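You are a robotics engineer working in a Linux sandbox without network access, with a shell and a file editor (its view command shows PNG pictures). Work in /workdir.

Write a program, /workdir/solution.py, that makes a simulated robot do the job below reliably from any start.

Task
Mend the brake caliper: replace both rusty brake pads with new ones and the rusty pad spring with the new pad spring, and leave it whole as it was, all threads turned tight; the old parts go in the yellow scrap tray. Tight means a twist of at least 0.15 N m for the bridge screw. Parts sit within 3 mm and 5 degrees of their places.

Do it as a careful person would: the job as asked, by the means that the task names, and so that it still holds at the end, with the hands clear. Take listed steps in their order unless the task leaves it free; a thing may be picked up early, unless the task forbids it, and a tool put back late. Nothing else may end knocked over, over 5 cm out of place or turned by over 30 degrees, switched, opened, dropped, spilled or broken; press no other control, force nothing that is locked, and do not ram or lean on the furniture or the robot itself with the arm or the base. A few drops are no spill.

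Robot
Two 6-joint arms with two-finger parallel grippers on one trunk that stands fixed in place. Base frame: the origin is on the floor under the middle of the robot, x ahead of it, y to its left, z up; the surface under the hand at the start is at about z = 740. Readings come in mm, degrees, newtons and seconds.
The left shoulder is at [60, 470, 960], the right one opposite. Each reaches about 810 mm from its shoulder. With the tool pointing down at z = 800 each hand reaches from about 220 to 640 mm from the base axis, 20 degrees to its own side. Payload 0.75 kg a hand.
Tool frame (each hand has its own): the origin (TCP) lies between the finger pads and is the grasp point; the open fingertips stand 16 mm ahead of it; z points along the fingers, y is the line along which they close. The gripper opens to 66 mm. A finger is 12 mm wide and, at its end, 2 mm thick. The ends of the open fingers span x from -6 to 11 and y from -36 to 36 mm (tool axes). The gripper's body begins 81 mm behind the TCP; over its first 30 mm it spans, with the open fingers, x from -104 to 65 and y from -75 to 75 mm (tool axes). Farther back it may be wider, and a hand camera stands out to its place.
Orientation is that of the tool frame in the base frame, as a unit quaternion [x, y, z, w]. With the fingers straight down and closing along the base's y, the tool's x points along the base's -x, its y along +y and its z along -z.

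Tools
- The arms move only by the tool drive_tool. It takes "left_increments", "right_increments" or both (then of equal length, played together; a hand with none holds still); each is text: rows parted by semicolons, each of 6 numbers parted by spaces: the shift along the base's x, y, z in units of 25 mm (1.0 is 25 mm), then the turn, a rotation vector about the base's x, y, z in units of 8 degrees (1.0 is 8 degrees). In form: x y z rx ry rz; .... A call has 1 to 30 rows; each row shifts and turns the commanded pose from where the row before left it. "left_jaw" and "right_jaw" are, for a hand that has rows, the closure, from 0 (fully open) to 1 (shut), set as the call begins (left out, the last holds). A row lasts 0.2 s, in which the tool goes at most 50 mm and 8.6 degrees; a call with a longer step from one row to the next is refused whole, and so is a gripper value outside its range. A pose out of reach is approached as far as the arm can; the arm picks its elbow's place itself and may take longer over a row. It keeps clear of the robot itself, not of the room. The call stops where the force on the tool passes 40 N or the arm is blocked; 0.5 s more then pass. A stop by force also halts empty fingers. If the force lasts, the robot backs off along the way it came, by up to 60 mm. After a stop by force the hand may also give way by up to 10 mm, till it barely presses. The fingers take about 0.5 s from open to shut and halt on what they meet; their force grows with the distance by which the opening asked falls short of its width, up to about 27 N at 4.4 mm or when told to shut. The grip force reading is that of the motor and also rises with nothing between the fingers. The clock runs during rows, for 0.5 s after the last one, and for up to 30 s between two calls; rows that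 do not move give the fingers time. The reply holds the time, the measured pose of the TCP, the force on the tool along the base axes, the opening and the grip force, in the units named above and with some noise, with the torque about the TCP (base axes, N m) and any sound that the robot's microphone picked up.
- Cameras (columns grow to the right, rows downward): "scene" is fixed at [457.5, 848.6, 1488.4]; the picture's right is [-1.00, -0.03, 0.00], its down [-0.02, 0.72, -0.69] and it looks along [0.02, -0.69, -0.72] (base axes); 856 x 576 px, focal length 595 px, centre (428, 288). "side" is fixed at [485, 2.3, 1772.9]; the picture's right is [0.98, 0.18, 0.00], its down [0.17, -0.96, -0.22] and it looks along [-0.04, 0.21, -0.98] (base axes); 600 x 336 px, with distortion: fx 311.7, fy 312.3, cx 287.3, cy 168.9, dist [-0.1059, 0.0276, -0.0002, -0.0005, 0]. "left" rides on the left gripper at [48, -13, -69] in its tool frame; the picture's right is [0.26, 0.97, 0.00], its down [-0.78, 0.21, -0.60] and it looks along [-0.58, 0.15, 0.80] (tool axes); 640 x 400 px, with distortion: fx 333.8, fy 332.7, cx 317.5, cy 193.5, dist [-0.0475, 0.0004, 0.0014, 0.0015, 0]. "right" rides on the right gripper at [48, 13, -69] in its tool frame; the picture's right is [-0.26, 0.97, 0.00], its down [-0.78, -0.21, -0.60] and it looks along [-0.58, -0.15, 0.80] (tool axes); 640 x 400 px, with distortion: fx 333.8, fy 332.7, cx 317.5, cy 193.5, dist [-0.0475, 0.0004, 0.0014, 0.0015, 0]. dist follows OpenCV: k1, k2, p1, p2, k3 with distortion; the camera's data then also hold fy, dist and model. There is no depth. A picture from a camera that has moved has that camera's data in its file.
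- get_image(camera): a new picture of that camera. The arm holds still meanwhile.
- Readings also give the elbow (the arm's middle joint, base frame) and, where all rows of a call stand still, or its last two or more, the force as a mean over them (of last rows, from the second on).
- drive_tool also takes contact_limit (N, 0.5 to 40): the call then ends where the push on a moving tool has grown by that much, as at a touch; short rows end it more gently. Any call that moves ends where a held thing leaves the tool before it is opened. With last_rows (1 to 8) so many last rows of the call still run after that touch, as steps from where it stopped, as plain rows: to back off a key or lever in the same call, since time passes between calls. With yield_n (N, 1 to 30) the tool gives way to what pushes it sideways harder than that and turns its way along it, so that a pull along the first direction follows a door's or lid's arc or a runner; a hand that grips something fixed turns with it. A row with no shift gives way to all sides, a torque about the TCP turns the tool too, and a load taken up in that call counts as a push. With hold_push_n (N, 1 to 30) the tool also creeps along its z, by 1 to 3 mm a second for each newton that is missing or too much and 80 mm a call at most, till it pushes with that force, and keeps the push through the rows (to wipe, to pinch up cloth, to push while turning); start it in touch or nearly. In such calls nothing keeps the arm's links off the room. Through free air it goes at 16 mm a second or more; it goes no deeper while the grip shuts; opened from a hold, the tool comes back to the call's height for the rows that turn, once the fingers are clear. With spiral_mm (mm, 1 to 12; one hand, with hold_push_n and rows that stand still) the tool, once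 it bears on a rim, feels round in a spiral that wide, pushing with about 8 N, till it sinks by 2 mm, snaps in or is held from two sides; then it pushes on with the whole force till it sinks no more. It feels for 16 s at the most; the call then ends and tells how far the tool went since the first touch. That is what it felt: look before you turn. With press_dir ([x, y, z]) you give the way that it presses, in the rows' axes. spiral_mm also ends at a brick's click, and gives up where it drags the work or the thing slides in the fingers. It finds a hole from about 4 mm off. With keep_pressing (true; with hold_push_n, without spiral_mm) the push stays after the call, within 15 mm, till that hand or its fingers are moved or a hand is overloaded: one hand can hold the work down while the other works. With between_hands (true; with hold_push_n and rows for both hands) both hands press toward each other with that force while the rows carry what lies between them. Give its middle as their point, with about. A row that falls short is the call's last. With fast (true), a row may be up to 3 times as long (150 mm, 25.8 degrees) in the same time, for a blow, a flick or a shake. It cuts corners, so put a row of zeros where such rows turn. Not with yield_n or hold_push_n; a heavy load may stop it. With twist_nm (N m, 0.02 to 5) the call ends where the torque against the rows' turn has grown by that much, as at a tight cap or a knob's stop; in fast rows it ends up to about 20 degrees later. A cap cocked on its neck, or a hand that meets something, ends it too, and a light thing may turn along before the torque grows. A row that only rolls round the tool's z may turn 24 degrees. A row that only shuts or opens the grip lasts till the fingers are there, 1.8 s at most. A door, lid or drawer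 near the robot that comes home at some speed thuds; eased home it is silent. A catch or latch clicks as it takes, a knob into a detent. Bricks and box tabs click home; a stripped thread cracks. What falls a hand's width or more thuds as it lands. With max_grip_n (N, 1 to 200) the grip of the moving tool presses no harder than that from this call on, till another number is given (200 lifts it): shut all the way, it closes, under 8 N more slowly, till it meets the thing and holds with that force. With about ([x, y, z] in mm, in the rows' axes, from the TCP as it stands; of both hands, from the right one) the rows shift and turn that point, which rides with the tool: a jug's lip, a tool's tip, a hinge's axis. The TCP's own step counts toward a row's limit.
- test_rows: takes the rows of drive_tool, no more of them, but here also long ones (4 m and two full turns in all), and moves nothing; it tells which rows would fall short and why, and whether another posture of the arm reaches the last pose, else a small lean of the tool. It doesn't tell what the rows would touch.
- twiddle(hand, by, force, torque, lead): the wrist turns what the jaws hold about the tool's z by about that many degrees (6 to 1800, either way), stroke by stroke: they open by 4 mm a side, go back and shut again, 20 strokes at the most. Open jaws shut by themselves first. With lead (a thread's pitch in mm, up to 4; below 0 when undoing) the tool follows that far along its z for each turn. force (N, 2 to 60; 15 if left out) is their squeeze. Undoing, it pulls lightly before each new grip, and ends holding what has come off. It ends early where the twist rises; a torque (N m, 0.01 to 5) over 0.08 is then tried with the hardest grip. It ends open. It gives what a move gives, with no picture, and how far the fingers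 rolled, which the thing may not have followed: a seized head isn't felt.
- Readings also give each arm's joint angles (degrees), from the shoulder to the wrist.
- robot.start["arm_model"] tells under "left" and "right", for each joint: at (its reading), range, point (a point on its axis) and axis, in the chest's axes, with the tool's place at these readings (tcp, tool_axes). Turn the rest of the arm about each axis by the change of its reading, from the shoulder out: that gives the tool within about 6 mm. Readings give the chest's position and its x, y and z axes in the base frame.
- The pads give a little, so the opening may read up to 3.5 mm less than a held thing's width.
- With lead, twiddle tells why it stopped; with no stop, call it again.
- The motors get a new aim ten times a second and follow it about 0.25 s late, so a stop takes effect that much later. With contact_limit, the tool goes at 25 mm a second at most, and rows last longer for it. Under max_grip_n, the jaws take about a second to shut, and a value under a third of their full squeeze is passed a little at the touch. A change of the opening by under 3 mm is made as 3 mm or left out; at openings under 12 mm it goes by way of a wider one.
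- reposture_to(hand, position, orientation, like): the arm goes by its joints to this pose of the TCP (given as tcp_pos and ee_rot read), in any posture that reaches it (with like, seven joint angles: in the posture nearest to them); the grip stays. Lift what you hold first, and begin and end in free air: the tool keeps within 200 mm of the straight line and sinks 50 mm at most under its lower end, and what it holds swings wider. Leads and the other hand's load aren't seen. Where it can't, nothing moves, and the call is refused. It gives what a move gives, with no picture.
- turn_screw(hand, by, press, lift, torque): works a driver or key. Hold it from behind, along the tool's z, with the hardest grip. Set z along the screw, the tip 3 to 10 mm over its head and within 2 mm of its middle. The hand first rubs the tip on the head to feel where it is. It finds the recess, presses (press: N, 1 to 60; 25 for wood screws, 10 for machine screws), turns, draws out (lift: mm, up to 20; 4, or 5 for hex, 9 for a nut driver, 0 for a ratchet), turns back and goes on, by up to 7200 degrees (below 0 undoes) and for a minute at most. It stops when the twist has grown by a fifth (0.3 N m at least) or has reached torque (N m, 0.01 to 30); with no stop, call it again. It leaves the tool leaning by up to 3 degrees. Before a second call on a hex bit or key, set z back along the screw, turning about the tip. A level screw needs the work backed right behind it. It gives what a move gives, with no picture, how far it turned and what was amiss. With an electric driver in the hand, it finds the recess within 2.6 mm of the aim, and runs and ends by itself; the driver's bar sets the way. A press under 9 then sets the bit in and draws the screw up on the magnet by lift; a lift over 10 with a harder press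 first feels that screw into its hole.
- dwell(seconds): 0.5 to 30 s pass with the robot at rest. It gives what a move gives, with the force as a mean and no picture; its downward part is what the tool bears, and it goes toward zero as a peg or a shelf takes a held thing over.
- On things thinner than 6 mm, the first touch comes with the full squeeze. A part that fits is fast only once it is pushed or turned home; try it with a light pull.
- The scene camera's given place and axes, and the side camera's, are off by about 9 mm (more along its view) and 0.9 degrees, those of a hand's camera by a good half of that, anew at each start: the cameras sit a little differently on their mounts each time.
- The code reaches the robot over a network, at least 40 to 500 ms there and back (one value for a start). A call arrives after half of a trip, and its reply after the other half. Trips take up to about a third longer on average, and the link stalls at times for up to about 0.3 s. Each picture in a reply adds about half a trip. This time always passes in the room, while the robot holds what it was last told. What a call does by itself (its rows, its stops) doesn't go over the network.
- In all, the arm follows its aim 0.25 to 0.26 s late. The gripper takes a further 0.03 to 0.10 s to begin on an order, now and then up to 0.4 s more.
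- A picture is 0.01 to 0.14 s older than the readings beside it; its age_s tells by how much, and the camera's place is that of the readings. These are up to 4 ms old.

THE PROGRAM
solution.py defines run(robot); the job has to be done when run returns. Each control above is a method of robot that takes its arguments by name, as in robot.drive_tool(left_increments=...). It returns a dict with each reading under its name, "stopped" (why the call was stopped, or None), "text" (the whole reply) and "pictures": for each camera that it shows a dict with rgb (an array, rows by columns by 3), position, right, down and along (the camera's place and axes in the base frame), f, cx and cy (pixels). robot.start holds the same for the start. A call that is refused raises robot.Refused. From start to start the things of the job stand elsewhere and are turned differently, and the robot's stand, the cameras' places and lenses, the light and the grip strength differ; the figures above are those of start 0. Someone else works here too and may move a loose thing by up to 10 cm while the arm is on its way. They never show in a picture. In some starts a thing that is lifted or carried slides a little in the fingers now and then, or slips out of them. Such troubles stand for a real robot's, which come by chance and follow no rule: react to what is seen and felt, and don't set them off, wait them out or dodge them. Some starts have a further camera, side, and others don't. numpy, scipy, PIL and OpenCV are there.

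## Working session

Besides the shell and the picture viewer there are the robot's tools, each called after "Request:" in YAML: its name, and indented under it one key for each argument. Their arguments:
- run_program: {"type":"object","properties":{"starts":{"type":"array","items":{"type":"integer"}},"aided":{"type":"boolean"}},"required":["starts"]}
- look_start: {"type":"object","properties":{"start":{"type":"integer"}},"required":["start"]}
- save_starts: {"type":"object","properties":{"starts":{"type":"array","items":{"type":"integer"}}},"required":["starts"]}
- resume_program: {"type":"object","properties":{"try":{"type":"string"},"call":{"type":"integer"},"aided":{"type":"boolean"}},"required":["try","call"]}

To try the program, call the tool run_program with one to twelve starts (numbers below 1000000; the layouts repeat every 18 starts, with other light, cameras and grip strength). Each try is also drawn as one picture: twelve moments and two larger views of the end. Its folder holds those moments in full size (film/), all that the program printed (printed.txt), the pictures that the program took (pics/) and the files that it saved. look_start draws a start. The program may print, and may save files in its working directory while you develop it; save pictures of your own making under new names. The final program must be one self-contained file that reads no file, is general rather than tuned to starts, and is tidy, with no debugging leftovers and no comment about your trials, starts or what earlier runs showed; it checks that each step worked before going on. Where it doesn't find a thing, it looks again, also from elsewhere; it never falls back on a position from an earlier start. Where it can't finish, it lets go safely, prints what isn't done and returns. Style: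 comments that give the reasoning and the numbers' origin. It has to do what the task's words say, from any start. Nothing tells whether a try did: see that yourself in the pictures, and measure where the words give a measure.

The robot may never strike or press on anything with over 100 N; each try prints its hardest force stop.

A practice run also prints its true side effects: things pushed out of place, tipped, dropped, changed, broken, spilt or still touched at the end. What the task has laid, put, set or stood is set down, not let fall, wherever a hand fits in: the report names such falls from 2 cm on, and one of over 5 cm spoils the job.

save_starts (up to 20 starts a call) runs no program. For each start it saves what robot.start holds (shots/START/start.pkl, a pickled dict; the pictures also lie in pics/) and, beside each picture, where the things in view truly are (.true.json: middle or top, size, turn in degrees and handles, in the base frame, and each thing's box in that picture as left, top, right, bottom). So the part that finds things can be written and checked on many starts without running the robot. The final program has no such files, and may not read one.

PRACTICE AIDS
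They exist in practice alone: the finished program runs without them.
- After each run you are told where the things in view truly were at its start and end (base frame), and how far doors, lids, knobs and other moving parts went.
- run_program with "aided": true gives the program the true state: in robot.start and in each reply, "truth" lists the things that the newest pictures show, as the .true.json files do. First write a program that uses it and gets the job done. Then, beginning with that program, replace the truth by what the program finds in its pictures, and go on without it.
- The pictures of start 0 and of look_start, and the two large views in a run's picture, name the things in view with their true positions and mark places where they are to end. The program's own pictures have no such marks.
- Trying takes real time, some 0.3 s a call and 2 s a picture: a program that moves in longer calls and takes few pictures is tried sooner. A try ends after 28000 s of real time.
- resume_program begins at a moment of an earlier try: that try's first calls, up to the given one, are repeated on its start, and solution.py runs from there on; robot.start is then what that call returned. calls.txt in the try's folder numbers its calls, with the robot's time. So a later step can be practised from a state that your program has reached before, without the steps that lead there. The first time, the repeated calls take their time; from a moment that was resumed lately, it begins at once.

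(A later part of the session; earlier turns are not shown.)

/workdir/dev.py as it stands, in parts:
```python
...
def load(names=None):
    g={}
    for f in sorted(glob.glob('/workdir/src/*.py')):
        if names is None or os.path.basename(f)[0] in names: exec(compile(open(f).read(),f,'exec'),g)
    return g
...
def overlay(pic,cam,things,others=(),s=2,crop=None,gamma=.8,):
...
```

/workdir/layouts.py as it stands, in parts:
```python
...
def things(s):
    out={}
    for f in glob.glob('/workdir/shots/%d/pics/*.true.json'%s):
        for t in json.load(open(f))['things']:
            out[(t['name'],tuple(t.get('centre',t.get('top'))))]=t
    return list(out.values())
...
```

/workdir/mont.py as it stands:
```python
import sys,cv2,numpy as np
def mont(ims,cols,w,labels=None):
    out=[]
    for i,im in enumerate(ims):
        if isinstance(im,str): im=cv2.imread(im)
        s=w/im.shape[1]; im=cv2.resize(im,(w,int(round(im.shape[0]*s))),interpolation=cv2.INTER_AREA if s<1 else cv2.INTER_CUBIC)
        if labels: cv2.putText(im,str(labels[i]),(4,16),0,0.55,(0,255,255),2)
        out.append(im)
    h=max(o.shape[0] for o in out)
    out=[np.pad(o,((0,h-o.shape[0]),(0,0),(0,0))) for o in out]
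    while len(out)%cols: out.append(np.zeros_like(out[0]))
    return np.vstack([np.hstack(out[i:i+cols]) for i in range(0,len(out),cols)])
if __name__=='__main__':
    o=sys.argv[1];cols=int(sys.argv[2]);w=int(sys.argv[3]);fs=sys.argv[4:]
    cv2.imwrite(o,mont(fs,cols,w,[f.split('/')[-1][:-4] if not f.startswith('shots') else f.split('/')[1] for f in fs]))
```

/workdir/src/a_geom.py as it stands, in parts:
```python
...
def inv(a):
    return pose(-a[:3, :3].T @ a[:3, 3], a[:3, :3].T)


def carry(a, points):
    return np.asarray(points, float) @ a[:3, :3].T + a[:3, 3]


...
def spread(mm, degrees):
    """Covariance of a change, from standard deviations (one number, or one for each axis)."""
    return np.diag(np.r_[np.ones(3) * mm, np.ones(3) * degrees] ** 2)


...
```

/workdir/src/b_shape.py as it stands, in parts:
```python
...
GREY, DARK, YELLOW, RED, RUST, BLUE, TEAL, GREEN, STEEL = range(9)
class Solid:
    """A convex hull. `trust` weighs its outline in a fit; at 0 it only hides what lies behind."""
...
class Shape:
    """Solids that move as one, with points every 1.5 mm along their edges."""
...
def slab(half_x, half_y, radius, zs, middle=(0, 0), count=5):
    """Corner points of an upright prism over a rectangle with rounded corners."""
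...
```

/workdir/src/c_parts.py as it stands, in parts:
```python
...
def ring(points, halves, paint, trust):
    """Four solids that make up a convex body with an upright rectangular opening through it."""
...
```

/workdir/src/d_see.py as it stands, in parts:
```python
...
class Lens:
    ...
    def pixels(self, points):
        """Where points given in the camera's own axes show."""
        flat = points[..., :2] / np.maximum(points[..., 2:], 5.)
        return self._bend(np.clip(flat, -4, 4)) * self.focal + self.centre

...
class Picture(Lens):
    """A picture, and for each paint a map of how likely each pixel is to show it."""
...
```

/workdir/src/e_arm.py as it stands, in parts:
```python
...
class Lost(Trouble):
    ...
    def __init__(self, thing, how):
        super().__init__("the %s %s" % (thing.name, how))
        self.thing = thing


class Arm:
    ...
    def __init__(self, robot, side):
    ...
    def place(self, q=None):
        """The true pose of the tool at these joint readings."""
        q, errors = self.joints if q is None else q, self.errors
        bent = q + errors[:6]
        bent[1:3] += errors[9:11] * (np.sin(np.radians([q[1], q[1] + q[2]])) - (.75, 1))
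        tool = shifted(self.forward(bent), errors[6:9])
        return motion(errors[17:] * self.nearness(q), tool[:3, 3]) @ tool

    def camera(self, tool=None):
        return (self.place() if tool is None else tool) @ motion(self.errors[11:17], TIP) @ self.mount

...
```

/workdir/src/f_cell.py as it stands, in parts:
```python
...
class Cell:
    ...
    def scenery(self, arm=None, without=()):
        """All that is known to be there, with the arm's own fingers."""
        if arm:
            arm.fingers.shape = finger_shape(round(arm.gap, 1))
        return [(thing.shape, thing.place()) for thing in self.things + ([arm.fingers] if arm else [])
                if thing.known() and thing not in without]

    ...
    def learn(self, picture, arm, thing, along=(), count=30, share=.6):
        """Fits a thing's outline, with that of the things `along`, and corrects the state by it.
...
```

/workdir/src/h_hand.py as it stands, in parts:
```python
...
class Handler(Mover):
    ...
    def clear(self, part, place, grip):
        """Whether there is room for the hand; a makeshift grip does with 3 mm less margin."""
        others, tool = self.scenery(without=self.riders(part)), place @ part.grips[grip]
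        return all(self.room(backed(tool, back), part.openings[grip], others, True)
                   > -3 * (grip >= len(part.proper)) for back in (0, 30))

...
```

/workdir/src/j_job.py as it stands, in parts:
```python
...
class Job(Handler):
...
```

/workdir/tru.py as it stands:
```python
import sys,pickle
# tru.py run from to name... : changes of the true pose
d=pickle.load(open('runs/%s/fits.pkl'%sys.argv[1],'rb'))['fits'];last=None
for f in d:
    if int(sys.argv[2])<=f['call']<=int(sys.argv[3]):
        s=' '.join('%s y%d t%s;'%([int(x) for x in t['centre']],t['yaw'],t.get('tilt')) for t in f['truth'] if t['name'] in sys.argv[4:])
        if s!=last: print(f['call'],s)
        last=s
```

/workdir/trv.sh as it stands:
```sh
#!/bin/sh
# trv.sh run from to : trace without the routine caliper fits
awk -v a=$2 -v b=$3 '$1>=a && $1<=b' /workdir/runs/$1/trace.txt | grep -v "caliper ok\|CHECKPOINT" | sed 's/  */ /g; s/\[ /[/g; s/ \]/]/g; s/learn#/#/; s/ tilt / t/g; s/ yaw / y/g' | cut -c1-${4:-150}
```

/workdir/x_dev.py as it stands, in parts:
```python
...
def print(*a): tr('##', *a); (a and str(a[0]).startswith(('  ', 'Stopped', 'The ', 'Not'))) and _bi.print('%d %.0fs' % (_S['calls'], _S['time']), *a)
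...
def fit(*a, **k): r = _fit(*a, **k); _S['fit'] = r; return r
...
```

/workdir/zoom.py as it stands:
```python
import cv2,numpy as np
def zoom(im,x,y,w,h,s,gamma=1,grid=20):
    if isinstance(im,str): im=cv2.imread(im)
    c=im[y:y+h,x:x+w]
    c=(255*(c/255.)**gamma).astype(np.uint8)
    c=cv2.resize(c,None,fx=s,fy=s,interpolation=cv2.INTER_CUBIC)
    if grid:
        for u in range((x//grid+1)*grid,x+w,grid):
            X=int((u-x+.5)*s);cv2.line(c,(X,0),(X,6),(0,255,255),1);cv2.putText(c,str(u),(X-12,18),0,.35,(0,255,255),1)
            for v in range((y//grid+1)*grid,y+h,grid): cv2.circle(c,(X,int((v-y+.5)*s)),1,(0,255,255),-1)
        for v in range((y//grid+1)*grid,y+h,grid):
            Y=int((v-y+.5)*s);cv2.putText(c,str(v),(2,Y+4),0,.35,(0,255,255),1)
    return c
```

```bash
cd /workdir && ./trv.sh 025_start10 688 723 130 | cut -d' ' -f2,4-; echo; ./trv.sh 025_start17 749 804 130 | cut -d' ' -f2,4-; echo;  ./trv.sh 025_start1 568 602 130 | cut -d' ' -f2,4- | grep -v settle
```

```text
688 pick new spring left grip 12 lean 15 [-33. 37. 110. 6. 47. 19.] at [-155.9 276.4 6.4] y-59 t0 ERR [-6.9 3.4 -28.6] y1 t1
691 #146 p108 l new spring ok 124/1.00 d 4.4/0.3 at [-152.2 274.3 6.5] y-59 t0 ERR [-1.2 0.3 0.5] y-0 t0
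694 #147 p109 l new spring ok 126/0.95 d 0.9/0.1 at [-152.2 274.4 6.4] y-59 t0 ERR [-1.2 0.4 0.4] y-0 t0
697 settle True 2 [-0.1 0.1 -0.4 -0.2 -0.2 -0.4]
698 #148 p110 l new spring ok 123/0.95 d 0.8/0.1 at [-152. 274.2 6.4] y-59 t0 ERR [-1. 0.2 0.4] y-0 t0
700 settle True 1 [0.4 -0.1 1. -0.3 0.1 -0.1]
701 shut 20.4 force 24
702 settle True 0 [-1.2 1.3 -1.4 0.4 0.3 0.3]
703 #149 p111 l new spring ok 125/0.91 d 1.0/0.5 at [-150.9 272.8 38.1] y-59 t0 ERR [-0.9 0.8 0.1] y-0 t1
707 #151 p112 l new spring ok 111/0.81 d 0.5/0.6 at [-10.3 -0.9 169.5] y180 t1 ERR [-0.3 0.1 1.5] y-0 t1
710 #153 p113 l new spring ok 110/0.82 d 0.2/0.4 at [-2.5 -1.5 125.8] y180 t1 ERR [-0.5 -0.5 1.8] y-0 t0
712 settle True 1 [-0.7 -0.5 -1.7 -0.3 -0.4 -0.2]
713 #155 p114 l new spring ok 113/0.84 d 0.1/0.3 at [2.8 -2.5 126.9] y180 t15 ERR [-0.2 -0.5 1.9] y-0 t15
714 settle True 1 [0.1 -0.9 0.9 0. -0.2 0.]
715 lower -0.2 [-1. -1.7 0.2 -0.3 0. -0.]
716 lower -1.3 [-3.3 -2.7 1.3 -0.1 0.2 -0.]
717 lower -0.4 [-1. -1.6 0.4 0.1 0.1 -0.]
718 settle True 1 [-0.9 -0.2 1.7 0.1 -0. 0.]
721 lower 4.6 [-1.9 0.6 -4.6 0.4 0.8 -0.1]
723 ## the new spring does not reach its seat; trying again
723 set_down None [320. 325. 740.] -60

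749 #162 p114 l new pad ok 76/0.99 d 0.6/0.7 at [-18. -0.1 76.2] y-0 t1 ERR [0. -0.1 0.2] y-0 t0
749 ## fit the new spring
749 pick new spring right grip 0 lean 45 [18. 74. 44. 37. 22. -39.] at [229.8 -246.3 5.5] y35 t0 ERR [-2.2 -1.3 -0.5] y-0 t0
756 #163 p115 r new spring ok 119/0.82 d 1.8/0.1 at [231. -246.5 5.2] y35 t0 ERR [-1. -1.5 -0.8] y-0 t0
759 #164 p116 r new spring ok 140/0.85 d 0.6/0.2 at [231.2 -246.8 5.1] y35 t0 ERR [-0.8 -1.8 -0.9] y-0 t0
760 settle True 0 [-0.5 1. -0.2 -0.1 0.1 -0.]
761 #165 p117 r new spring ok 109/0.61 d 0.9/0.4 at [231.8 -247.1 5.2] y35 t0 ERR [-0.2 -2.1 -0.8] y-0 t0
762 settle True 0 [-0.2 -0.8 0. 0.1 -0. 0.]
763 shut 20.1 force 31
765 settle True 1 [0.7 -1. -2.4 0.1 -0.6 -0.3]
766 #166 p118 r new spring ok 137/0.78 d 0.7/0.5 at [231.9 -245.5 37.8] y35 t1 ERR [-0.1 -1.5 -1.2] y0 t0
770 #168 p119 r new spring NO 91/0.52 d 0.0/0.0 at [-32.9 2.1 167.3] y0 t0 ERR [1.1 -0.9 0.3] y0 t1
770 #169 p119 r new spring NO 89/0.51 d 0.0/0.0 at [-32.9 2.1 167.3] y0 t0 ERR [1.1 -0.9 0.3] y0 t1
773 #171 p120 r new spring NO 59/0.34 d 0.0/0.0 at [0.4 3.1 133.6] y1 t1 ERR [1.4 0.1 0.6] y1 t1
773 #172 p120 r new spring NO 62/0.35 d 0.0/0.0 at [0.4 3.1 133.6] y1 t1 ERR [1.4 0.1 0.6] y1 t1
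779 settle True 5 [-0.1 -0. 1.1 -0.4 0.4 0.2]
780 #174 p121 r new spring NO 100/0.58 d 0.0/0.0 at [0.8 -0.1 122.] y-0 t15 ERR [0.8 -0.1 1.] y-0 t16
780 #175 p121 r new spring ok 99/0.57 d 0.3/0.2 at [0.5 0. 121.8] y-0 t15 ERR [0.5 0. 0.8] y-0 t16
781 settle True 1 [-0.6 -0.4 -0. -0.4 0.3 -0.1]
783 lower -4.1 [-0.5 1.1 4.1 0.2 0. 0.2]
784 lower -1.7 [-4.4 2.9 1.7 0. 0. 0.6]
785 lower -0.1 [-2.1 2.5 0.1 -0.1 0.1 -0.]
787 settle True 2 [-0. 0.1 -0.9 -0.2 0.2 0.]
790 lower 2.8 [-2.4 -1. -2.8 0.1 1.2 -0.5]
791 ## the new spring does not reach its seat; trying again
791 set_down None [620. -75. 740.] 20
794 #176 p122 r new spring NO 65/0.37 d 0.0/0.0 at [145. -127.7 26.8] y20 t0 ERR [1. -0.7 -0.2] y-0 t1
794 #177 p122 r new spring NO 66/0.37 d 0.0/0.0 at [145. -127.7 26.8] y20 t0 ERR [1. -0.7 -0.2] y-0 t1
796 settle True 0 [-0.7 0.7 -1. 0. -0.1 -0.1]
797 release at [147.4 -123.5 6.8] y19 t0 ERR [3.4 3.5 -20.2] y-1 t1 lead [0.1 1.1 -0.2 0.1 -0.3 -0.]
801 pick new spring right grip 1 lean 40 [37. 73. 44. -22. 29. 41.] at [147.5 -123.5 5.8] y19 t0 ERR [3.5 3.5 -21.2] y-1 t1
804 #178 p123 r new spring NO 45/0.29 d 0.0/0.0 at [147.5 -123.5 5.8] y19 t0 ERR [0.5 -0.5 -0.2] y-1 t0
804 ## the new spring is not where it was; trying again
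804 find new spring

568 #143 p103 r new pad ok 67/0.97 d 0.3/0.9 at [18.5 -0.2 75.9] y179 t1 ERR [-0.5 -0.2 -0.1] y-1 t0
568 ## fit the new spring
568 pick new spring right grip 79 lean 9 [30. 77. 27. 7. 69. -162.] at [118.3 16.4 7.] y22 t0 ERR [0.3 -0.6 1.] y-0 t0
571 #144 p104 r new spring ok 114/0.97 d 0.6/0.2 at [118.2 16.1 7.1] y22 t0 ERR [0.2 -0.9 1.1] y-0 t0
573 #145 p105 r new spring ok 124/0.90 d 0.4/0.0 at [118.1 15.9 7.1] y22 t0 ERR [0.1 -1.1 1.1] y-0 t0
579 #146 p106 r new spring ok 94/0.75 d 0.2/0.1 at [118.1 15.8 7.] y22 t0 ERR [0.1 -1.2 1.] y-0 t0
584 shut 19.2 force 29
587 #147 p107 r new spring NO 13/0.10 d 0.0/0.0 at [116.5 13.4 34.3] y21 t0 ERR [-2.5 1.4 0.3] y15 t3
587 #148 p107 r new spring NO 23/0.18 d 0.0/0.0 at [116.5 13.4 34.3] y21 t0 ERR [-2.5 1.4 0.3] y15 t3
587 set_down None [345. -150. 740.] -160
591 #149 p108 r new spring NO 22/0.17 d 0.0/0.0 at [-126.4 8.6 35.9] y-160 t1 ERR [2.6 -1.4 0.9] y16 t3
591 #150 p108 r new spring NO 24/0.19 d 0.0/0.0 at [-126.4 8.6 35.9] y-160 t1 ERR [2.6 -1.4 0.9] y16 t3
594 release at [-128.1 7.6 7.3] y-160 t1 ERR [0.9 -2.4 -27.7] y16 t3 lead [-0.1 1.4 0.1 0. -0.6 0.2]
598 pick new spring right grip 28 lean 0 [48. 47. 88. 1. 46. 24.] at [-128.1 7.7 6.9] y-160 t0 ERR [0.9 -2.3 -28.1] y16 t3
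601 #151 p109 r new spring ok 156/0.97 d 2.9/15.2 at [-130.3 9.5 6.9] y-175 t0 ERR [0.7 -0.5 0.9] y0 t0
```

```bash
cd /workdir && cat dev.py | cut -c1-220
```

```text
import glob,pickle,json,os,sys,time
import numpy as np
np.set_printoptions(precision=2,suppress=True,linewidth=200)
def load(names=None):
    g={}
    for f in sorted(glob.glob('/workdir/src/*.py')):
        if names is None or os.path.basename(f)[0] in names: exec(compile(open(f).read(),f,'exec'),g)
    return g
globals().update({k:v for k,v in load().items() if not k.startswith('__')})
from mont import mont
from zoom import zoom
def overlay(pic,cam,things,others=(),s=2,crop=None,gamma=.8,):
    im=(255*(pic.rgb[...,::-1]/255.)**gamma).astype(np.uint8)
    im=cv2.resize(im,None,fx=s,fy=s,interpolation=cv2.INTER_CUBIC)
    l=Outline(pic,cam,things,others,most=1000)
    if len(l.points):
        o,w=l.edges(4); ok=((abs(o)<1.2)&(w>.2)).any(1)
        for p,k in zip(l.pixels,ok): cv2.circle(im,tuple(np.int32(((p+.5)*s-.5)*16)),14,(0,255,0) if k else (255,0,255),-1,cv2.LINE_AA,4)
    if crop: x,y,w,h=[int(c*s) for c in crop]; im=im[y:y+h,x:x+w]
    return im
def tool_of(r,h): return pose(r[h+'_tcp_pos'],Rotation.from_quat(r[h+'_ee_rot']).as_matrix())
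```

```bash
cd /workdir && cat > fv.py <<'E'
# offline replay of logged fits:  fv.py run:fit run:fit ...  -> v/fv.png
from dev import *
import cv2
G=Job.__init__.__globals__
_runs={}
def logs(run):
    if run not in _runs:
        _runs.clear()
        d=pickle.load(open('runs/%s/fits.pkl'%run,'rb'));st=pickle.load(open('runs/%s/start.pkl'%run,'rb'))
        class R: start=st
        _runs[run]=d,Job(R)
    return _runs[run]
def restore(job,st):
    de=lambda r:None if r is None else (job.arms if r[0]=='arm' else job.things)[r[1]]
    job.state[:]=st['state'];job.doubt[:]=st['doubt'];job.busy=de(st['busy']);vars(job).update(st['job'])
    for t,(b,v) in zip(job.things,st['things']): vars(t).update(v);t.base=de(b)
    for a,(h,v) in zip(job.arms,st['arms']): vars(a).update(v);a.held=de(h)
def pic(run,n):
    d,job=logs(run);p=d['pics'][n];return Picture(dict(p,rgb=cv2.imdecode(p['rgb'],1)),job.casts[p['camera']])
def state(run,k):
    d,job=logs(run);f=d['fits'][k];restore(job,f['st']);arm=job.arms[f['side']=='right']
    return job,pic(run,f['pic']),arm,job.things[f['thing']] if f['thing'] is not None else arm.fingers,f
def tile(job,p,arm,thing,size=330,paint=None):
    px=p.pixels(carry(inv(arm.camera())@thing.place(),thing.shape.corners));lo,hi=px.min(0),px.max(0);w=min(400,max(hi-lo)+40);c=np.clip((lo+hi)/2,w/2,p.size-w/2)
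    s=size/w;crop=(*(c-w/2),w,w);im=overlay(p,arm.camera(),[(thing.shape,thing.place())],job.scenery(arm,[thing]),s,crop);out=[cv2.resize(im,(size,size))]
    if paint is not None:
        x,y,w,_=map(int,crop);out.append(cv2.resize(cv2.cvtColor(np.uint8(255*p.paint[paint][y:y+w,x:x+w]),cv2.COLOR_GRAY2BGR),(size,size)))
    return np.vstack(out)
if __name__=='__main__':
    ims=[]
    for a in sys.argv[1:]:
        run,k=a.split(':');job,p,arm,thing,f=state(run,int(k));ims.append(tile(job,p,arm,thing,paint=thing.paint))
    cv2.imwrite('v/fv.png',np.hstack(ims))
E
python3 fv.py 025_start17:171 025_start17:176 025_start17:178 025_start7:72
```

```text
(no output)
```

View /workdir/v/fv.png

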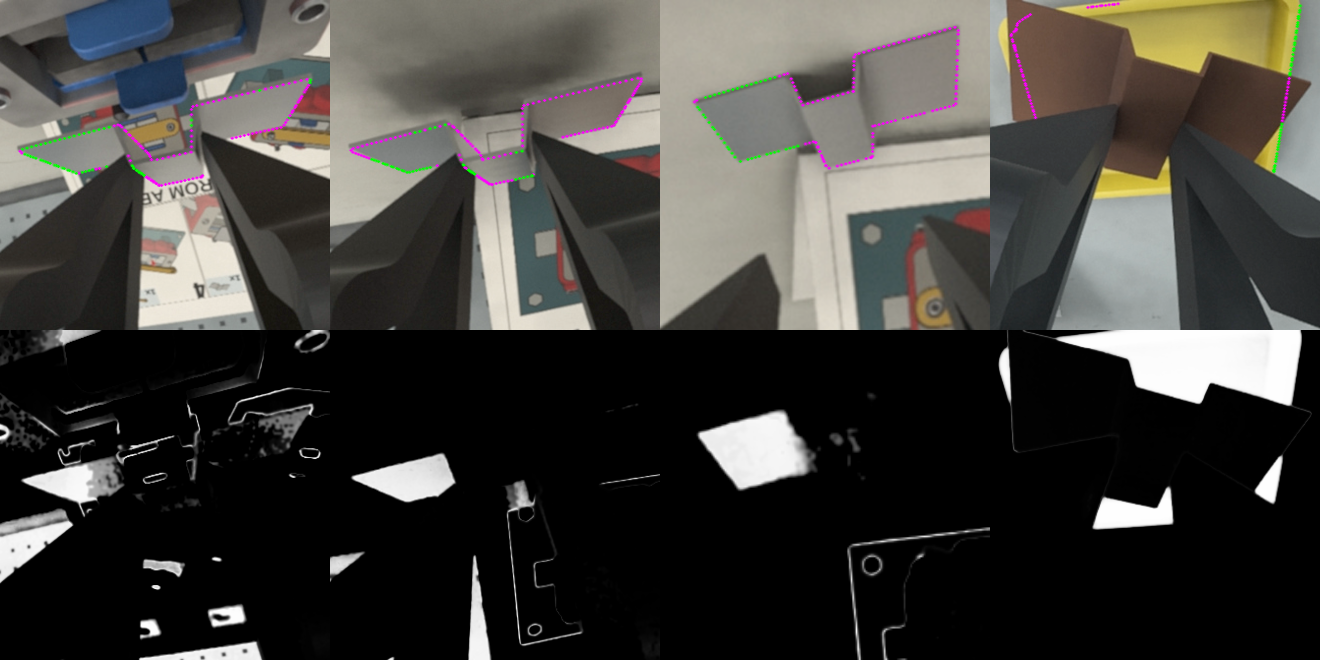

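```bash
cd /workdir && grep -h "scrap tray" runs/025_start{1,9,16}/trace.txt | grep learn | awk '{printf "%s %s %s %s | ", $3,$5,$8,$9}'; python3 - <<'E'
from fv import *
ims=[]
for run in ('025_start9','025_start16'):
    d,job=logs(run);ks=[k for k,f in enumerate(d['fits']) if f['thing']==3]
    for k in ks[1:3] if run[-1]=='9' else ks[1:2]:
        job,p,arm,thing,f=state(run,k);job.learn(p,arm,thing);ims.append(tile(job,p,arm,thing,480))
cv2.imwrite('v/fv.png',np.hstack(ims))
E
```

```text
learn#18 r ok 162/0.84 | learn#65 r ok 132/0.76 | learn#78 l NO 48/0.46 | learn#80 l ok 51/0.61 | learn#82 l NO 53/0.56 | learn#83 l NO 100/0.57 | learn#84 l NO 103/0.56 | learn#85 l ok 134/0.61 | learn#93 r ok 142/0.74 | learn#95 r ok 123/0.63 | learn#97 r ok 121/0.66 | learn#110 l NO 121/1.00 | learn#112 l ok 72/0.81 | learn#18 r ok 135/0.73 | learn#61 r ok 165/0.82 | learn#74 l ok 52/0.63 | learn#76 l ok 49/0.65 | learn#78 l ok 66/0.63 | learn#88 l ok 56/0.66 | learn#94 l NO 48/0.49 | learn#96 l NO 46/0.53 | learn#98 l NO 52/0.58 | learn#99 l ok 144/0.60 | learn#112 l NO 47/0.41 | learn#114 l NO 0/0.00 | learn#18 r ok 163/0.84 | learn#63 r ok 151/0.78 | learn#76 l NO 27/0.30 | learn#78 l NO 29/0.42 | learn#80 l NO 56/0.57 | learn#81 l ok 150/0.65 | learn#89 l NO 90/0.52 | learn#91 l NO 85/0.56 | learn#93 l NO 56/0.57 | learn#94 l NO 151/0.57 | learn#95 l NO 142/0.54 | learn#96 l ok 161/0.61 | learn#109 l NO 103/0.58 | learn#111 l NO 33/0.35 | 
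```

View /workdir/v/fv.png

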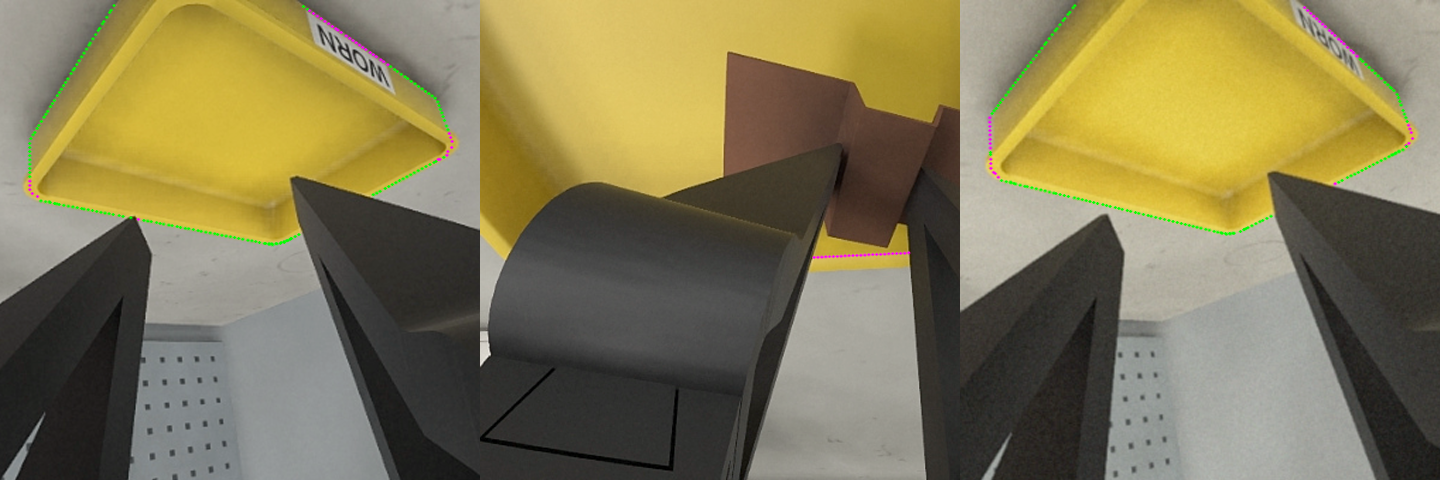

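```bash
cd /workdir && cat > m_tray.py <<'E'
from fv import *
from scipy.optimize import minimize
data=[]
for run in ('025_start1','025_start9','025_start16','025_start3','025_start10'):
    d,job=logs(run);ks=[k for k,f in enumerate(d['fits']) if f['thing']==3 and f['st']['arms'][f['side']=='right'][0] is None][:4]
    for k in ks:
        job,p,arm,thing,f=state(run,k);t=[x for x in f['truth'] if x['name']=='yellow scrap tray']
        cam=arm.camera();place=thing.place();o=job.scenery(arm,[thing]);r=fit(p,cam,[(thing.shape,place)],o,spread((6,6,1),(.4,.4,2)),place[:3,3],True)
        p.paint=p.paint.astype(np.float16).astype(np.float32) if 0 else p.paint
        if r.count>80: data.append((p,cam,r.step@place,o))
print(len(data))
def shape(v):
    a0,a1,r0,a2,r2,zl,zt,b0,b2=v
    body=np.vstack([slab(a0,a0+b0,r0,[0]),slab(a1,a1+b0,r0+a1-a0,[zl])]);lip=slab(a2,a2+b2,r2,(zl,zt))
    return Shape([Solid(slab(75,100,10,(0,4)),YELLOW,0),*ring(body,(74,99),YELLOW,1),*ring(lip,(77,102),YELLOW,1)])
def score(v):
    s=shape(v);return np.mean([fit(p,c,[(s,P)],o,spread((3,3,.5),(.3,.3,1)),P[:3,3]).share for p,c,P,o in data])
v=np.array([83,84,16,88,18,36,40,25,25.]);best=score(v);print(best,flush=True)
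for step in (3,2,1,.5):
    for k in range(9):
        for s in (1,-1):
            while True:
                w=v.copy();w[k]+=s*step*(2 if k in(2,4) else 1)
                if w[5]>=w[6]: break
                c=score(w)
                if c>best+.001: v,best=w,c
                else: break
    print(v,best,flush=True)
E
timeout 560 python3 m_tray.py; python3 -c "
import json;print([t for t in json.load(open('shots/0/pics/000_scene.true.json'))['things'] if 'tray' in t['name'] or t['name']=='scrap'])" 2>&1 | cut -c1-400
```

```text
11
0.9200812161814628
[83. 84. 10. 88. 18. 36. 40. 25. 25.] 0.9264653212667724
[83. 84. 10. 88. 18. 36. 40. 25. 25.] 0.9264653212667724
[83. 84. 10. 88. 18. 36. 40. 25. 25.] 0.9264653212667724
[83. 84. 10. 88. 17. 36. 40. 25. 25.] 0.9274877531953275
[{'name': 'scrap', 'top': [485.0, 430.0, 744.0], 'size': [212.0, 162.0], 'yaw': -88.0}, {'name': 'yellow scrap tray', 'centre': [485.0, 430.0, 760.0], 'size': [220.0, 170.0, 40.0], 'yaw': -88.0, 'tilt': 0, 'foot_top_z': [740.0, 780.0], 'box': [338, 364, 482, 524]}]
```

```bash
cd /workdir && python3 tru.py 025_start9 495 545 "rusty brake pad" | cut -c1-90; ./trv.sh 025_start9 508 530 110 | grep -v settle | cut -d' ' -f2,4-; for s in 0 1 2 3 5 6 7 9 10 15 16 17; do grep -c "##  " runs/025_start$s/trace.txt; done | xargs
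```

```text
496 [507, -100, 816] y-90 t0; [544, -100, 816] y90 t0;
502 [507, -100, 882] y-90 t0; [544, -100, 816] y90 t0;
504 [399, 28, 794] y-110 t1; [544, -100, 816] y90 t0;
517 [405, 30, 772] y-110 t0; [544, -100, 816] y90 t0;
538 [403, 31, 801] y-109 t0; [544, -100, 816] y90 t0;
540 [495, 148, 826] y-88 t1; [544, -100, 816] y90 t0;
542 [495, 147, 799] y-88 t0; [544, -100, 816] y90 t0;
511 pick rusty pad left grip 8 lean 5 [-52. 59. 52. -3. 65. 58.] at [-119.9 130.1 32.1] y-20 t1 ERR [6.1 
517 #87 p72 l rusty pad NO 19/0.30 d 0.0/0.0 at [-119.9 130.1 32.1] y-20 t1 ERR [0.1 0.1 0.1] y-0 t0
517 ## the rusty pad is not where it was; trying again
520 #88 p73 l scrap tray ok 56/0.66 d 1.2/0.2 at [10.6 282.1 22.5] y2 t1 ERR [0.6 2.1 2.5] y0 t0
520 find rusty pad
524 #89 p75 l rusty pad ok 35/0.82 d 2.0/0.1 at [-129.3 132.5 32.1] y161 t0 ERR [-9.3 2.5 0.1] y1 t0
524 found True [387.3 28.9 772.] 161
524 pick rusty pad left grip 27 lean 5 [-52. 59. 52. -3. 65. 57.] at [-129.3 132.5 32.1] y161 t0 ERR [-9.
528 #90 p76 l rusty pad ok 41/0.96 d 0.8/0.2 at [-128.7 132.6 32.] y161 t1 ERR [-8.7 2.6 -0.] y1 t0
530 #91 p77 l rusty pad ok 52/0.95 d 0.8/0.1 at [-128.4 133.2 31.9] y161 t1 ERR [-8.4 3.2 -0.1] y1 t0
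5 2 1 2 2 5 5 3 4 1 2 7
```

```bash
cd /workdir && wc -l src/*.py x_dev.py && cat bd.sh build.sh && nproc && free -g && cat src/a_geom.py
```

```text
   111 src/a_geom.py
    82 src/b_shape.py
   144 src/c_parts.py
   280 src/d_see.py
   223 src/e_arm.py
   134 src/f_cell.py
   198 src/g_move.py
   197 src/h_hand.py
   192 src/i_screw.py
   318 src/j_job.py
   122 x_dev.py
  2001 total
#!/bin/sh
# bd.sh [RESUME path|-] [STOP_AFTER]
cd /workdir; cat src/*.py x_dev.py > solution.py
[ -n "$1" ] && [ "$1" != "-" ] && echo "RESUME = '/workdir/runs/$1'" >> solution.py
[ -n "$2" ] && echo "STOP_AFTER = $2" >> solution.py
python3 -c "import ast;ast.parse(open('solution.py').read())" && python3 -m pyflakes solution.py 2>/dev/null | grep -v redefinition | head
#!/bin/bash
# usage: build.sh main.py  -> solution.py
cd /workdir; cat src/*.py $@ > solution.py; python3 -m py_compile solution.py
2
               total        used        free      shared  buff/cache   available
Mem:               3           0           3           0           0           3
Swap:              0           0           0
from functools import lru_cache

import cv2
import numpy as np
from scipy.spatial import ConvexHull
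from scipy.spatial.transform import Rotation

norm = np.linalg.norm
EX, EY, EZ = np.eye(3)
ORIGIN = np.zeros(3)


# ---------------------------------------------------------------------------------------------
# Poses. A pose is a 4 x 4 matrix in mm. A small change of a pose is six numbers: a shift in mm
# and a rotation vector in degrees, both along the base axes, turning about a named point.
# ---------------------------------------------------------------------------------------------

def turn(vector):
    return Rotation.from_rotvec(vector, degrees=True).as_matrix()


def turn_of(matrix):
    return Rotation.from_matrix(matrix).as_rotvec(degrees=True)


def rot_x(angle):
    c, s = np.cos(np.radians(angle)), np.sin(np.radians(angle))
    return np.array([[1., 0, 0], [0, c, -s], [0, s, c]])


def rot_y(angle):
    c, s = np.cos(np.radians(angle)), np.sin(np.radians(angle))
    return np.array([[c, 0, s], [0, 1., 0], [-s, 0, c]])


def rot_z(angle):
    c, s = np.cos(np.radians(angle)), np.sin(np.radians(angle))
    return np.array([[c, -s, 0], [s, c, 0], [0, 0, 1.]])


def pose(position=(0, 0, 0), rotation=np.eye(3)):
    result = np.eye(4)
    result[:3, :3], result[:3, 3] = rotation, position
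    return result


def inv(a):
    return pose(-a[:3, :3].T @ a[:3, 3], a[:3, :3].T)


def carry(a, points):
    return np.asarray(points, float) @ a[:3, :3].T + a[:3, 3]


def shifted(a, shift):
    return pose(shift) @ a


def raised(a, height):
    return shifted(a, EZ * height)


def backed(tool, distance):
    """The tool drawn back along its fingers."""
    return tool @ pose((0, 0, -distance))


def motion(change, about=ORIGIN):
    """The pose that applies a change of six numbers about the given point."""
    rotation = turn(change[3:])
    return pose(about + change[:3] - rotation @ about, rotation)


def turned(a, vector, about):
    return motion(np.r_[ORIGIN, vector], about) @ a


def change_between(a, b, about=None):
    """The six numbers that take pose a to pose b, about a's origin unless a point is given."""
    about = a[:3, 3] if about is None else about
    step = b @ inv(a)
    return np.r_[carry(step, about) - about, turn_of(step[:3, :3])]


def unit(vector):
    return vector / norm(vector, axis=-1, keepdims=True)


def angle_between(a, b):
    return np.degrees(np.arccos(np.clip(unit(a) @ unit(b), -1, 1)))


def yaw_of(a):
    return np.degrees(np.arctan2(a[1, 0], a[0, 0]))


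def wrapped(angle, period=360):
    return (angle + period / 2) % period - period / 2


def spread(mm, degrees):
    """Covariance of a change, from standard deviations (one number, or one for each axis)."""
    return np.diag(np.r_[np.ones(3) * mm, np.ones(3) * degrees] ** 2)


def lever(offset):
    """Maps a change about one point to the same change about a point lying `offset` from it."""
    result = np.eye(6)
    result[:3, 3:] = np.radians(np.cross(offset, np.eye(3)))
    return result
```

```bash
cd /workdir && cat src/b_shape.py src/c_parts.py
```

```text
# ---------------------------------------------------------------------------------------------
# Shapes. Every thing is a few convex solids, each of one paint.
# ---------------------------------------------------------------------------------------------

GREY, DARK, YELLOW, RED, RUST, BLUE, TEAL, GREEN, STEEL = range(9)


class Solid:
    """A convex hull. `trust` weighs its outline in a fit; at 0 it only hides what lies behind."""

    def __init__(self, points, paint, trust=1.0):
        self.points, self.paint, self.trust = np.asarray(points, float), paint, trust
        hull = ConvexHull(self.points)
        _, first, face = np.unique(hull.equations.round(3) + 0.0, axis=0, return_index=True,
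                                   return_inverse=True)
        self.planes, face = hull.equations[first], face.ravel()
        self.edges = [(*sorted(set(hull.simplices[i]) & set(hull.simplices[j])), face[i], face[j])
                      for i, near in enumerate(hull.neighbors) for j in near
                      if i < j and face[i] != face[j]]


class Shape:
    """Solids that move as one, with points every 1.5 mm along their edges."""

    def __init__(self, solids):
        self.solids = solids
        self.planes = np.vstack([s.planes for s in solids])
        self.starts = np.cumsum([0] + [len(s.planes) for s in solids[:-1]])
        self.paints = np.array([s.paint for s in solids])
        self.corners = np.vstack([s.points for s in solids])
        self.middle = (self.corners.min(0) + self.corners.max(0)) / 2
        self.radius = norm(self.corners - self.middle, axis=1).max()
        rows = []
        for solid, start in zip(solids, self.starts):
            for a, b, face, other in solid.edges if solid.trust else []:
                a, b = solid.points[a], solid.points[b]
                count = int(np.ceil(norm(b - a) / 1.5))
                rows += [np.r_[a + (b - a) * (k + .5) / count, (b - a) / count, start + face,
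                               start + other, solid.paint, solid.trust] for k in range(count)]
        rows = np.array(rows).reshape(-1, 10)
        self.spots, self.steps, self.trust = rows[:, :3], rows[:, 3:6], rows[:, 9]
        self.faces, self.spot_paint = rows[:, 6:8].astype(int), rows[:, 8].astype(int)

    def hit(self, origin, rays):
        """How far along each ray (in its own lengths) the shape begins, and the paint there."""
        slope = (rays @ self.planes[:, :3].T).astype(np.float32)
        slope[slope == 0] = 1e-9
        reach = -(self.planes[:, :3] @ origin + self.planes[:, 3]).astype(np.float32) / slope
        enter = np.maximum.reduceat(np.where(slope < 0, reach, -np.inf), self.starts, axis=1)
        leave = np.minimum.reduceat(np.where(slope > 0, reach, np.inf), self.starts, axis=1)
        enter[(enter >= leave) | (leave <= 0)] = np.inf
        return enter.min(1), self.paints[enter.argmin(1)]

    def clearance(self, points):
        """A lower bound on each point's distance from the shape; below 0 inside it."""
        depth = points @ self.planes[:, :3].T + self.planes[:, 3]
        return np.maximum.reduceat(depth, self.starts, axis=1).min(1)


def joined(*members):
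    """One shape from several, each given with its place."""
    return Shape([Solid(carry(place, solid.points), solid.paint, solid.trust)
                  for shape, place in members for solid in shape.solids])


def box(xs, ys, zs):
    return np.array([[x, y, z] for x in xs for y in ys for z in zs], float)


def slab(half_x, half_y, radius, zs, middle=(0, 0), count=5):
    """Corner points of an upright prism over a rectangle with rounded corners."""
    arc = np.radians(np.linspace(0, 90, count))
    quarter = np.c_[half_x - radius + radius * np.cos(arc), half_y - radius + radius * np.sin(arc)]
    ring = np.vstack([quarter * (a, b) for a in (1, -1) for b in (1, -1)])
    return np.array([[x + middle[0], y + middle[1], z]
                     for x, y in np.unique(ring.round(6), axis=0) for z in zs])


def disc(radius, zs, middle=(0, 0), count=6):
    return slab(radius, radius, radius, zs, middle, count)


# ---------------------------------------------------------------------------------------------
# The things of the job. Sizes are in mm, measured by fitting these solids to close pictures.
# Fixtures have their origin on the bench under their middle; loose parts as noted.
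# ---------------------------------------------------------------------------------------------

BENCH = 740.        # height of the bench top, from the task
DECK = 96.          # the caliper's machined top face, over the bench
SCREW_SPAN = 56.    # each threaded hole lies this far along the caliper from its middle
PAD_SEAT = 18.5     # a seated pad's middle lies this far from the disc's middle plane
PAD_HEIGHT = 76.    # and this high over the bench
SPRING_SEAT = 90.   # the spring lies on the pads' shoulders, between their tabs
HEAD_SEAT = 112.    # a tight screw's head bears on the bridge at this height
PITCH = 1.25        # M8
SCREW_FREE = 7.7    # a screw that has left its thread stands this much higher
TRAY_FLOOR = 4.

# Paint, then mean and deviation of colour_features() for it.
PAINTS = [(GREY, (-.1, 0, 0), (.3, .04, .07)), (DARK, (-1.3, 0, 0), (.35, .06, .08)),
          (YELLOW, (-.45, .17, -1.1), (.35, .08, .35)), (RED, (-.8, 1.0, -.5), (.3, .3, .2)),
          (RUST, (-1., .35, -.4), (.35, .1, .14)), (BLUE, (-.6, -.55, .85), (.35, .2, .25)),
          (TEAL, (-.85, -.45, .35), (.3, .13, .1)), (GREEN, (-.6, -.7, -.2), (.3, .2, .12))]


def across(points):
    """Lays an upright prism along x: its outline then spans y and z."""
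    return points[:, [2, 0, 1]]


@lru_cache(maxsize=200)
def finger_shape(gap):
    """Both fingers at an opening, in the tool's axes: a wedge to the tip, and the bow behind it."""
    y = gap / 2
    wedge = np.vstack([box((-2, 8), (y, y + 1.7), [16]), box((-16.6, 16.1), (y + 4, y + 19.7), [-25])])
    bow = np.vstack([box((-17.5, 17), (y + 4, y + 21), [-23]), box((-22, 20), [y + 38], [-36]),
                     box((-36, 27), (y + 9, y + 42), [-80])])
    return Shape([Solid(points * (1, side, 1), DARK, trust)
                  for side in (1, -1) for points, trust in ((wedge, 1), (bow, 0))])


@lru_cache(maxsize=70)
def hand_shape(gap):
    """What may touch things: the fingers, their rail, the motor and a camera on either side."""
    y = gap / 2
    bow = np.vstack([box((-17.5, 17), (y + 4, y + 21), [-23]), box((-23, 23), (y + 6, y + 38), [-40]),
                     box((-19, 19), (y + 6, y + 42), [-80])])
    rail = np.vstack([box((-21, 21), (-75, 75), (-79, -103)), box((-24, 33), (-25, 25), (-79, -103))])
    housing = np.vstack([box([x], (-22, 22), [z]) for x, z in ((-103, -94), (-113, -117), (-72, -140),
                                                               (-25, -105), (-25, -140))])
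    bodies = [bow, bow * (1, -1, 1), rail, box((-30, 30), (-32, 32), (-100, -190)), housing,
              box((36, 66), (-25, 25), (-65, -95))]
    return Shape([*finger_shape(gap).solids[::2], *(Solid(points, DARK) for points in bodies)])


def stand_shape():
    """The table that the arms stand on; it is higher than the bench."""
    return Shape([Solid(box((-200, 235), (-700, 700), (0, 150)), DARK, 0)])


def ring(points, halves, paint, trust):
    """Four solids that make up a convex body with an upright rectangular opening through it."""
    solids = []
    for side in (1, -1):
        for axis, half in enumerate(halves):
            outer = points[side * points[:, axis] > 0]
            inner = outer.copy()
            inner[:, axis] = side * half
            solids.append(Solid(np.vstack([outer, inner]), paint, trust))
    return solids


def caliper_shape():
    """Lengthwise along y. The window for the pads is 52 by 84; four pieces surround it."""
    face = slab(37.9, 67.7, 6.5, (DECK - .4, DECK - .2))
    body = np.vstack([slab(38, 67.8, 6.5, [DECK - .4]), slab(40.7, 70.5, 10, [DECK - 3.2]),
                      slab(41.7, 71.5, 10, (44, DECK - 6)), slab(38.7, 68.5, 10, [39])])
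    solids = [Solid(box((-61.7, 61.7), (-103.8, 103.8), (0, 9.7)), TEAL),
              Solid(box((-10.5, 10.5), (-72, 72), (9, 74)), GREY, 0),
              *ring(face, (26, 42), GREY, 1), *ring(body, (26.3, 42.3), RED, .3)]
    for side in (1, -1):
        solids += [Solid(box((side * 26, side * 26.3), (-42, 42), (40, DECK - .4)), DARK, 0),
                   Solid(box((-26, 26), (side * 42, side * 42.3), (40, DECK - .4)), DARK, 0),
                   Solid(np.vstack([box((-10, 10), [side * 60, side * 72], (9, 57)),
                                    box((-10, 10), [side * 90], (9, 35))]), GREY, 0),
                   Solid(disc(5.5, (DECK - 1, DECK + 4), (0, side * SCREW_SPAN), 3), GREY, 0)]
        for end in (1, -1):
            piston = np.vstack([disc(20.7, (side * 36, side * 52.2), (end * 21, 66), 4),
                                disc(17.7, [side * 55.2], (end * 21, 66), 4)])
            solids += [Solid(across(piston), RED, .2),
                       Solid(across(disc(6.4, (side * 38, side * 50.4), (end * 58, 76), 3)), DARK, .1),
                       Solid(disc(5.3, (9.7, 14), (side * 49.3, end * 91.3), 3), GREY, .3)]
    return Shape(solids)


def rack_shape():
    """The rack of new pads; its two slots run along y."""
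    return Shape([Solid(box((-42, 42), (-50, 50), (0, 19.5)), DARK),
                  Solid(box((-42, 42), (-66, 66), (0, 3)), DARK),
                  *(Solid(disc(5.3, (3, 8), (0, y), 3), GREY, .3) for y in (-58, 58))])


def key_shape():
    """The hex key in its block, about the key's shaft; the block runs along +y."""
    handle = np.vstack([slab(37.7, 8.7, 6, (100, 112)), slab(34.7, 4.7, 3, (96, 116))])
    return Shape([Solid(box((-14, 14), (-16, 114), (0, 34.5)), GREY, 0),
                  Solid(box((-14, 14), (-32, 130), (0, 8)), GREY, 0),
                  Solid(disc(3.2, (34, 90), count=3), DARK), Solid(handle, GREEN),
                  Solid(disc(6, (83.5, 98), count=3), GREEN, .2),
                  *(Solid(disc(4.6, (34.4, 34.6), (0, y)), DARK) for y in (62, 98))])


def tray_shape():
    """Lengthwise along y."""
    body = np.vstack([slab(85, 110, 18, (2, 38)), slab(83, 108, 16, (0, 40))])
    return Shape([Solid(slab(80, 105, 14, (0, TRAY_FLOOR)), YELLOW, 0), *ring(body, (77, 102), YELLOW, 1)])


def pad_shape(plate, lining):
    """Origin in the middle of its 14 x 82 x 64 box; the lining faces +x, the tab is on top."""
    return Shape([Solid(across(slab(41, 22.9, 4.2, (-7, -2.3), (0, -9.1), 4)), plate),
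                  Solid(across(slab(13.9, 15.9, 4.5, (-7, -2.3), (0, 15.9), 4)), plate),
                  Solid(across(slab(38.5, 22, 4, (-2.3, 6.8), (0, -9), 4)), lining, .15)])


def bridge_shape():
    """Origin between its feet, level with their soles; lengthwise along y."""
    bar = np.vstack([slab(13.05, 69.2, 13, (9, 15), count=7), slab(12, 68.2, 12, (8, 16), count=7)])
    return Shape([Solid(bar, YELLOW),
                  *(Solid(disc(11.9, (0, 8.5), (0, y)), YELLOW) for y in (-SCREW_SPAN, SCREW_SPAN))])


def screw_shape():
    """Origin under the head, 13 wide and 8 high; the M8 shank reaches 25 down from there."""
    return Shape([Solid(np.vstack([disc(6.5, (0, 7.5)), disc(5.9, [8.1])]), DARK),
                  Solid(disc(3.5, (-25, 0), count=4), DARK, .5)])


def spring_shape(paint):
    """Origin under its middle. A bent sheet: two flat wings along y and a hump between them."""
    solids = [Solid(box((-19, 19), (-8.2, 8.2), (11.8, 12.6)), paint)]
    for side in (1, -1):
        wall = np.vstack([box((-19, 19), (9.9, 10.7), [0]), box((-19, 19), (7.4, 8.2), [12.6])])
        solids += [Solid(points * (1, side, 1), paint) for points in (wall, box((-19, 19), (10.6, 40), (0, .8)))]
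    return Shape(solids)
```

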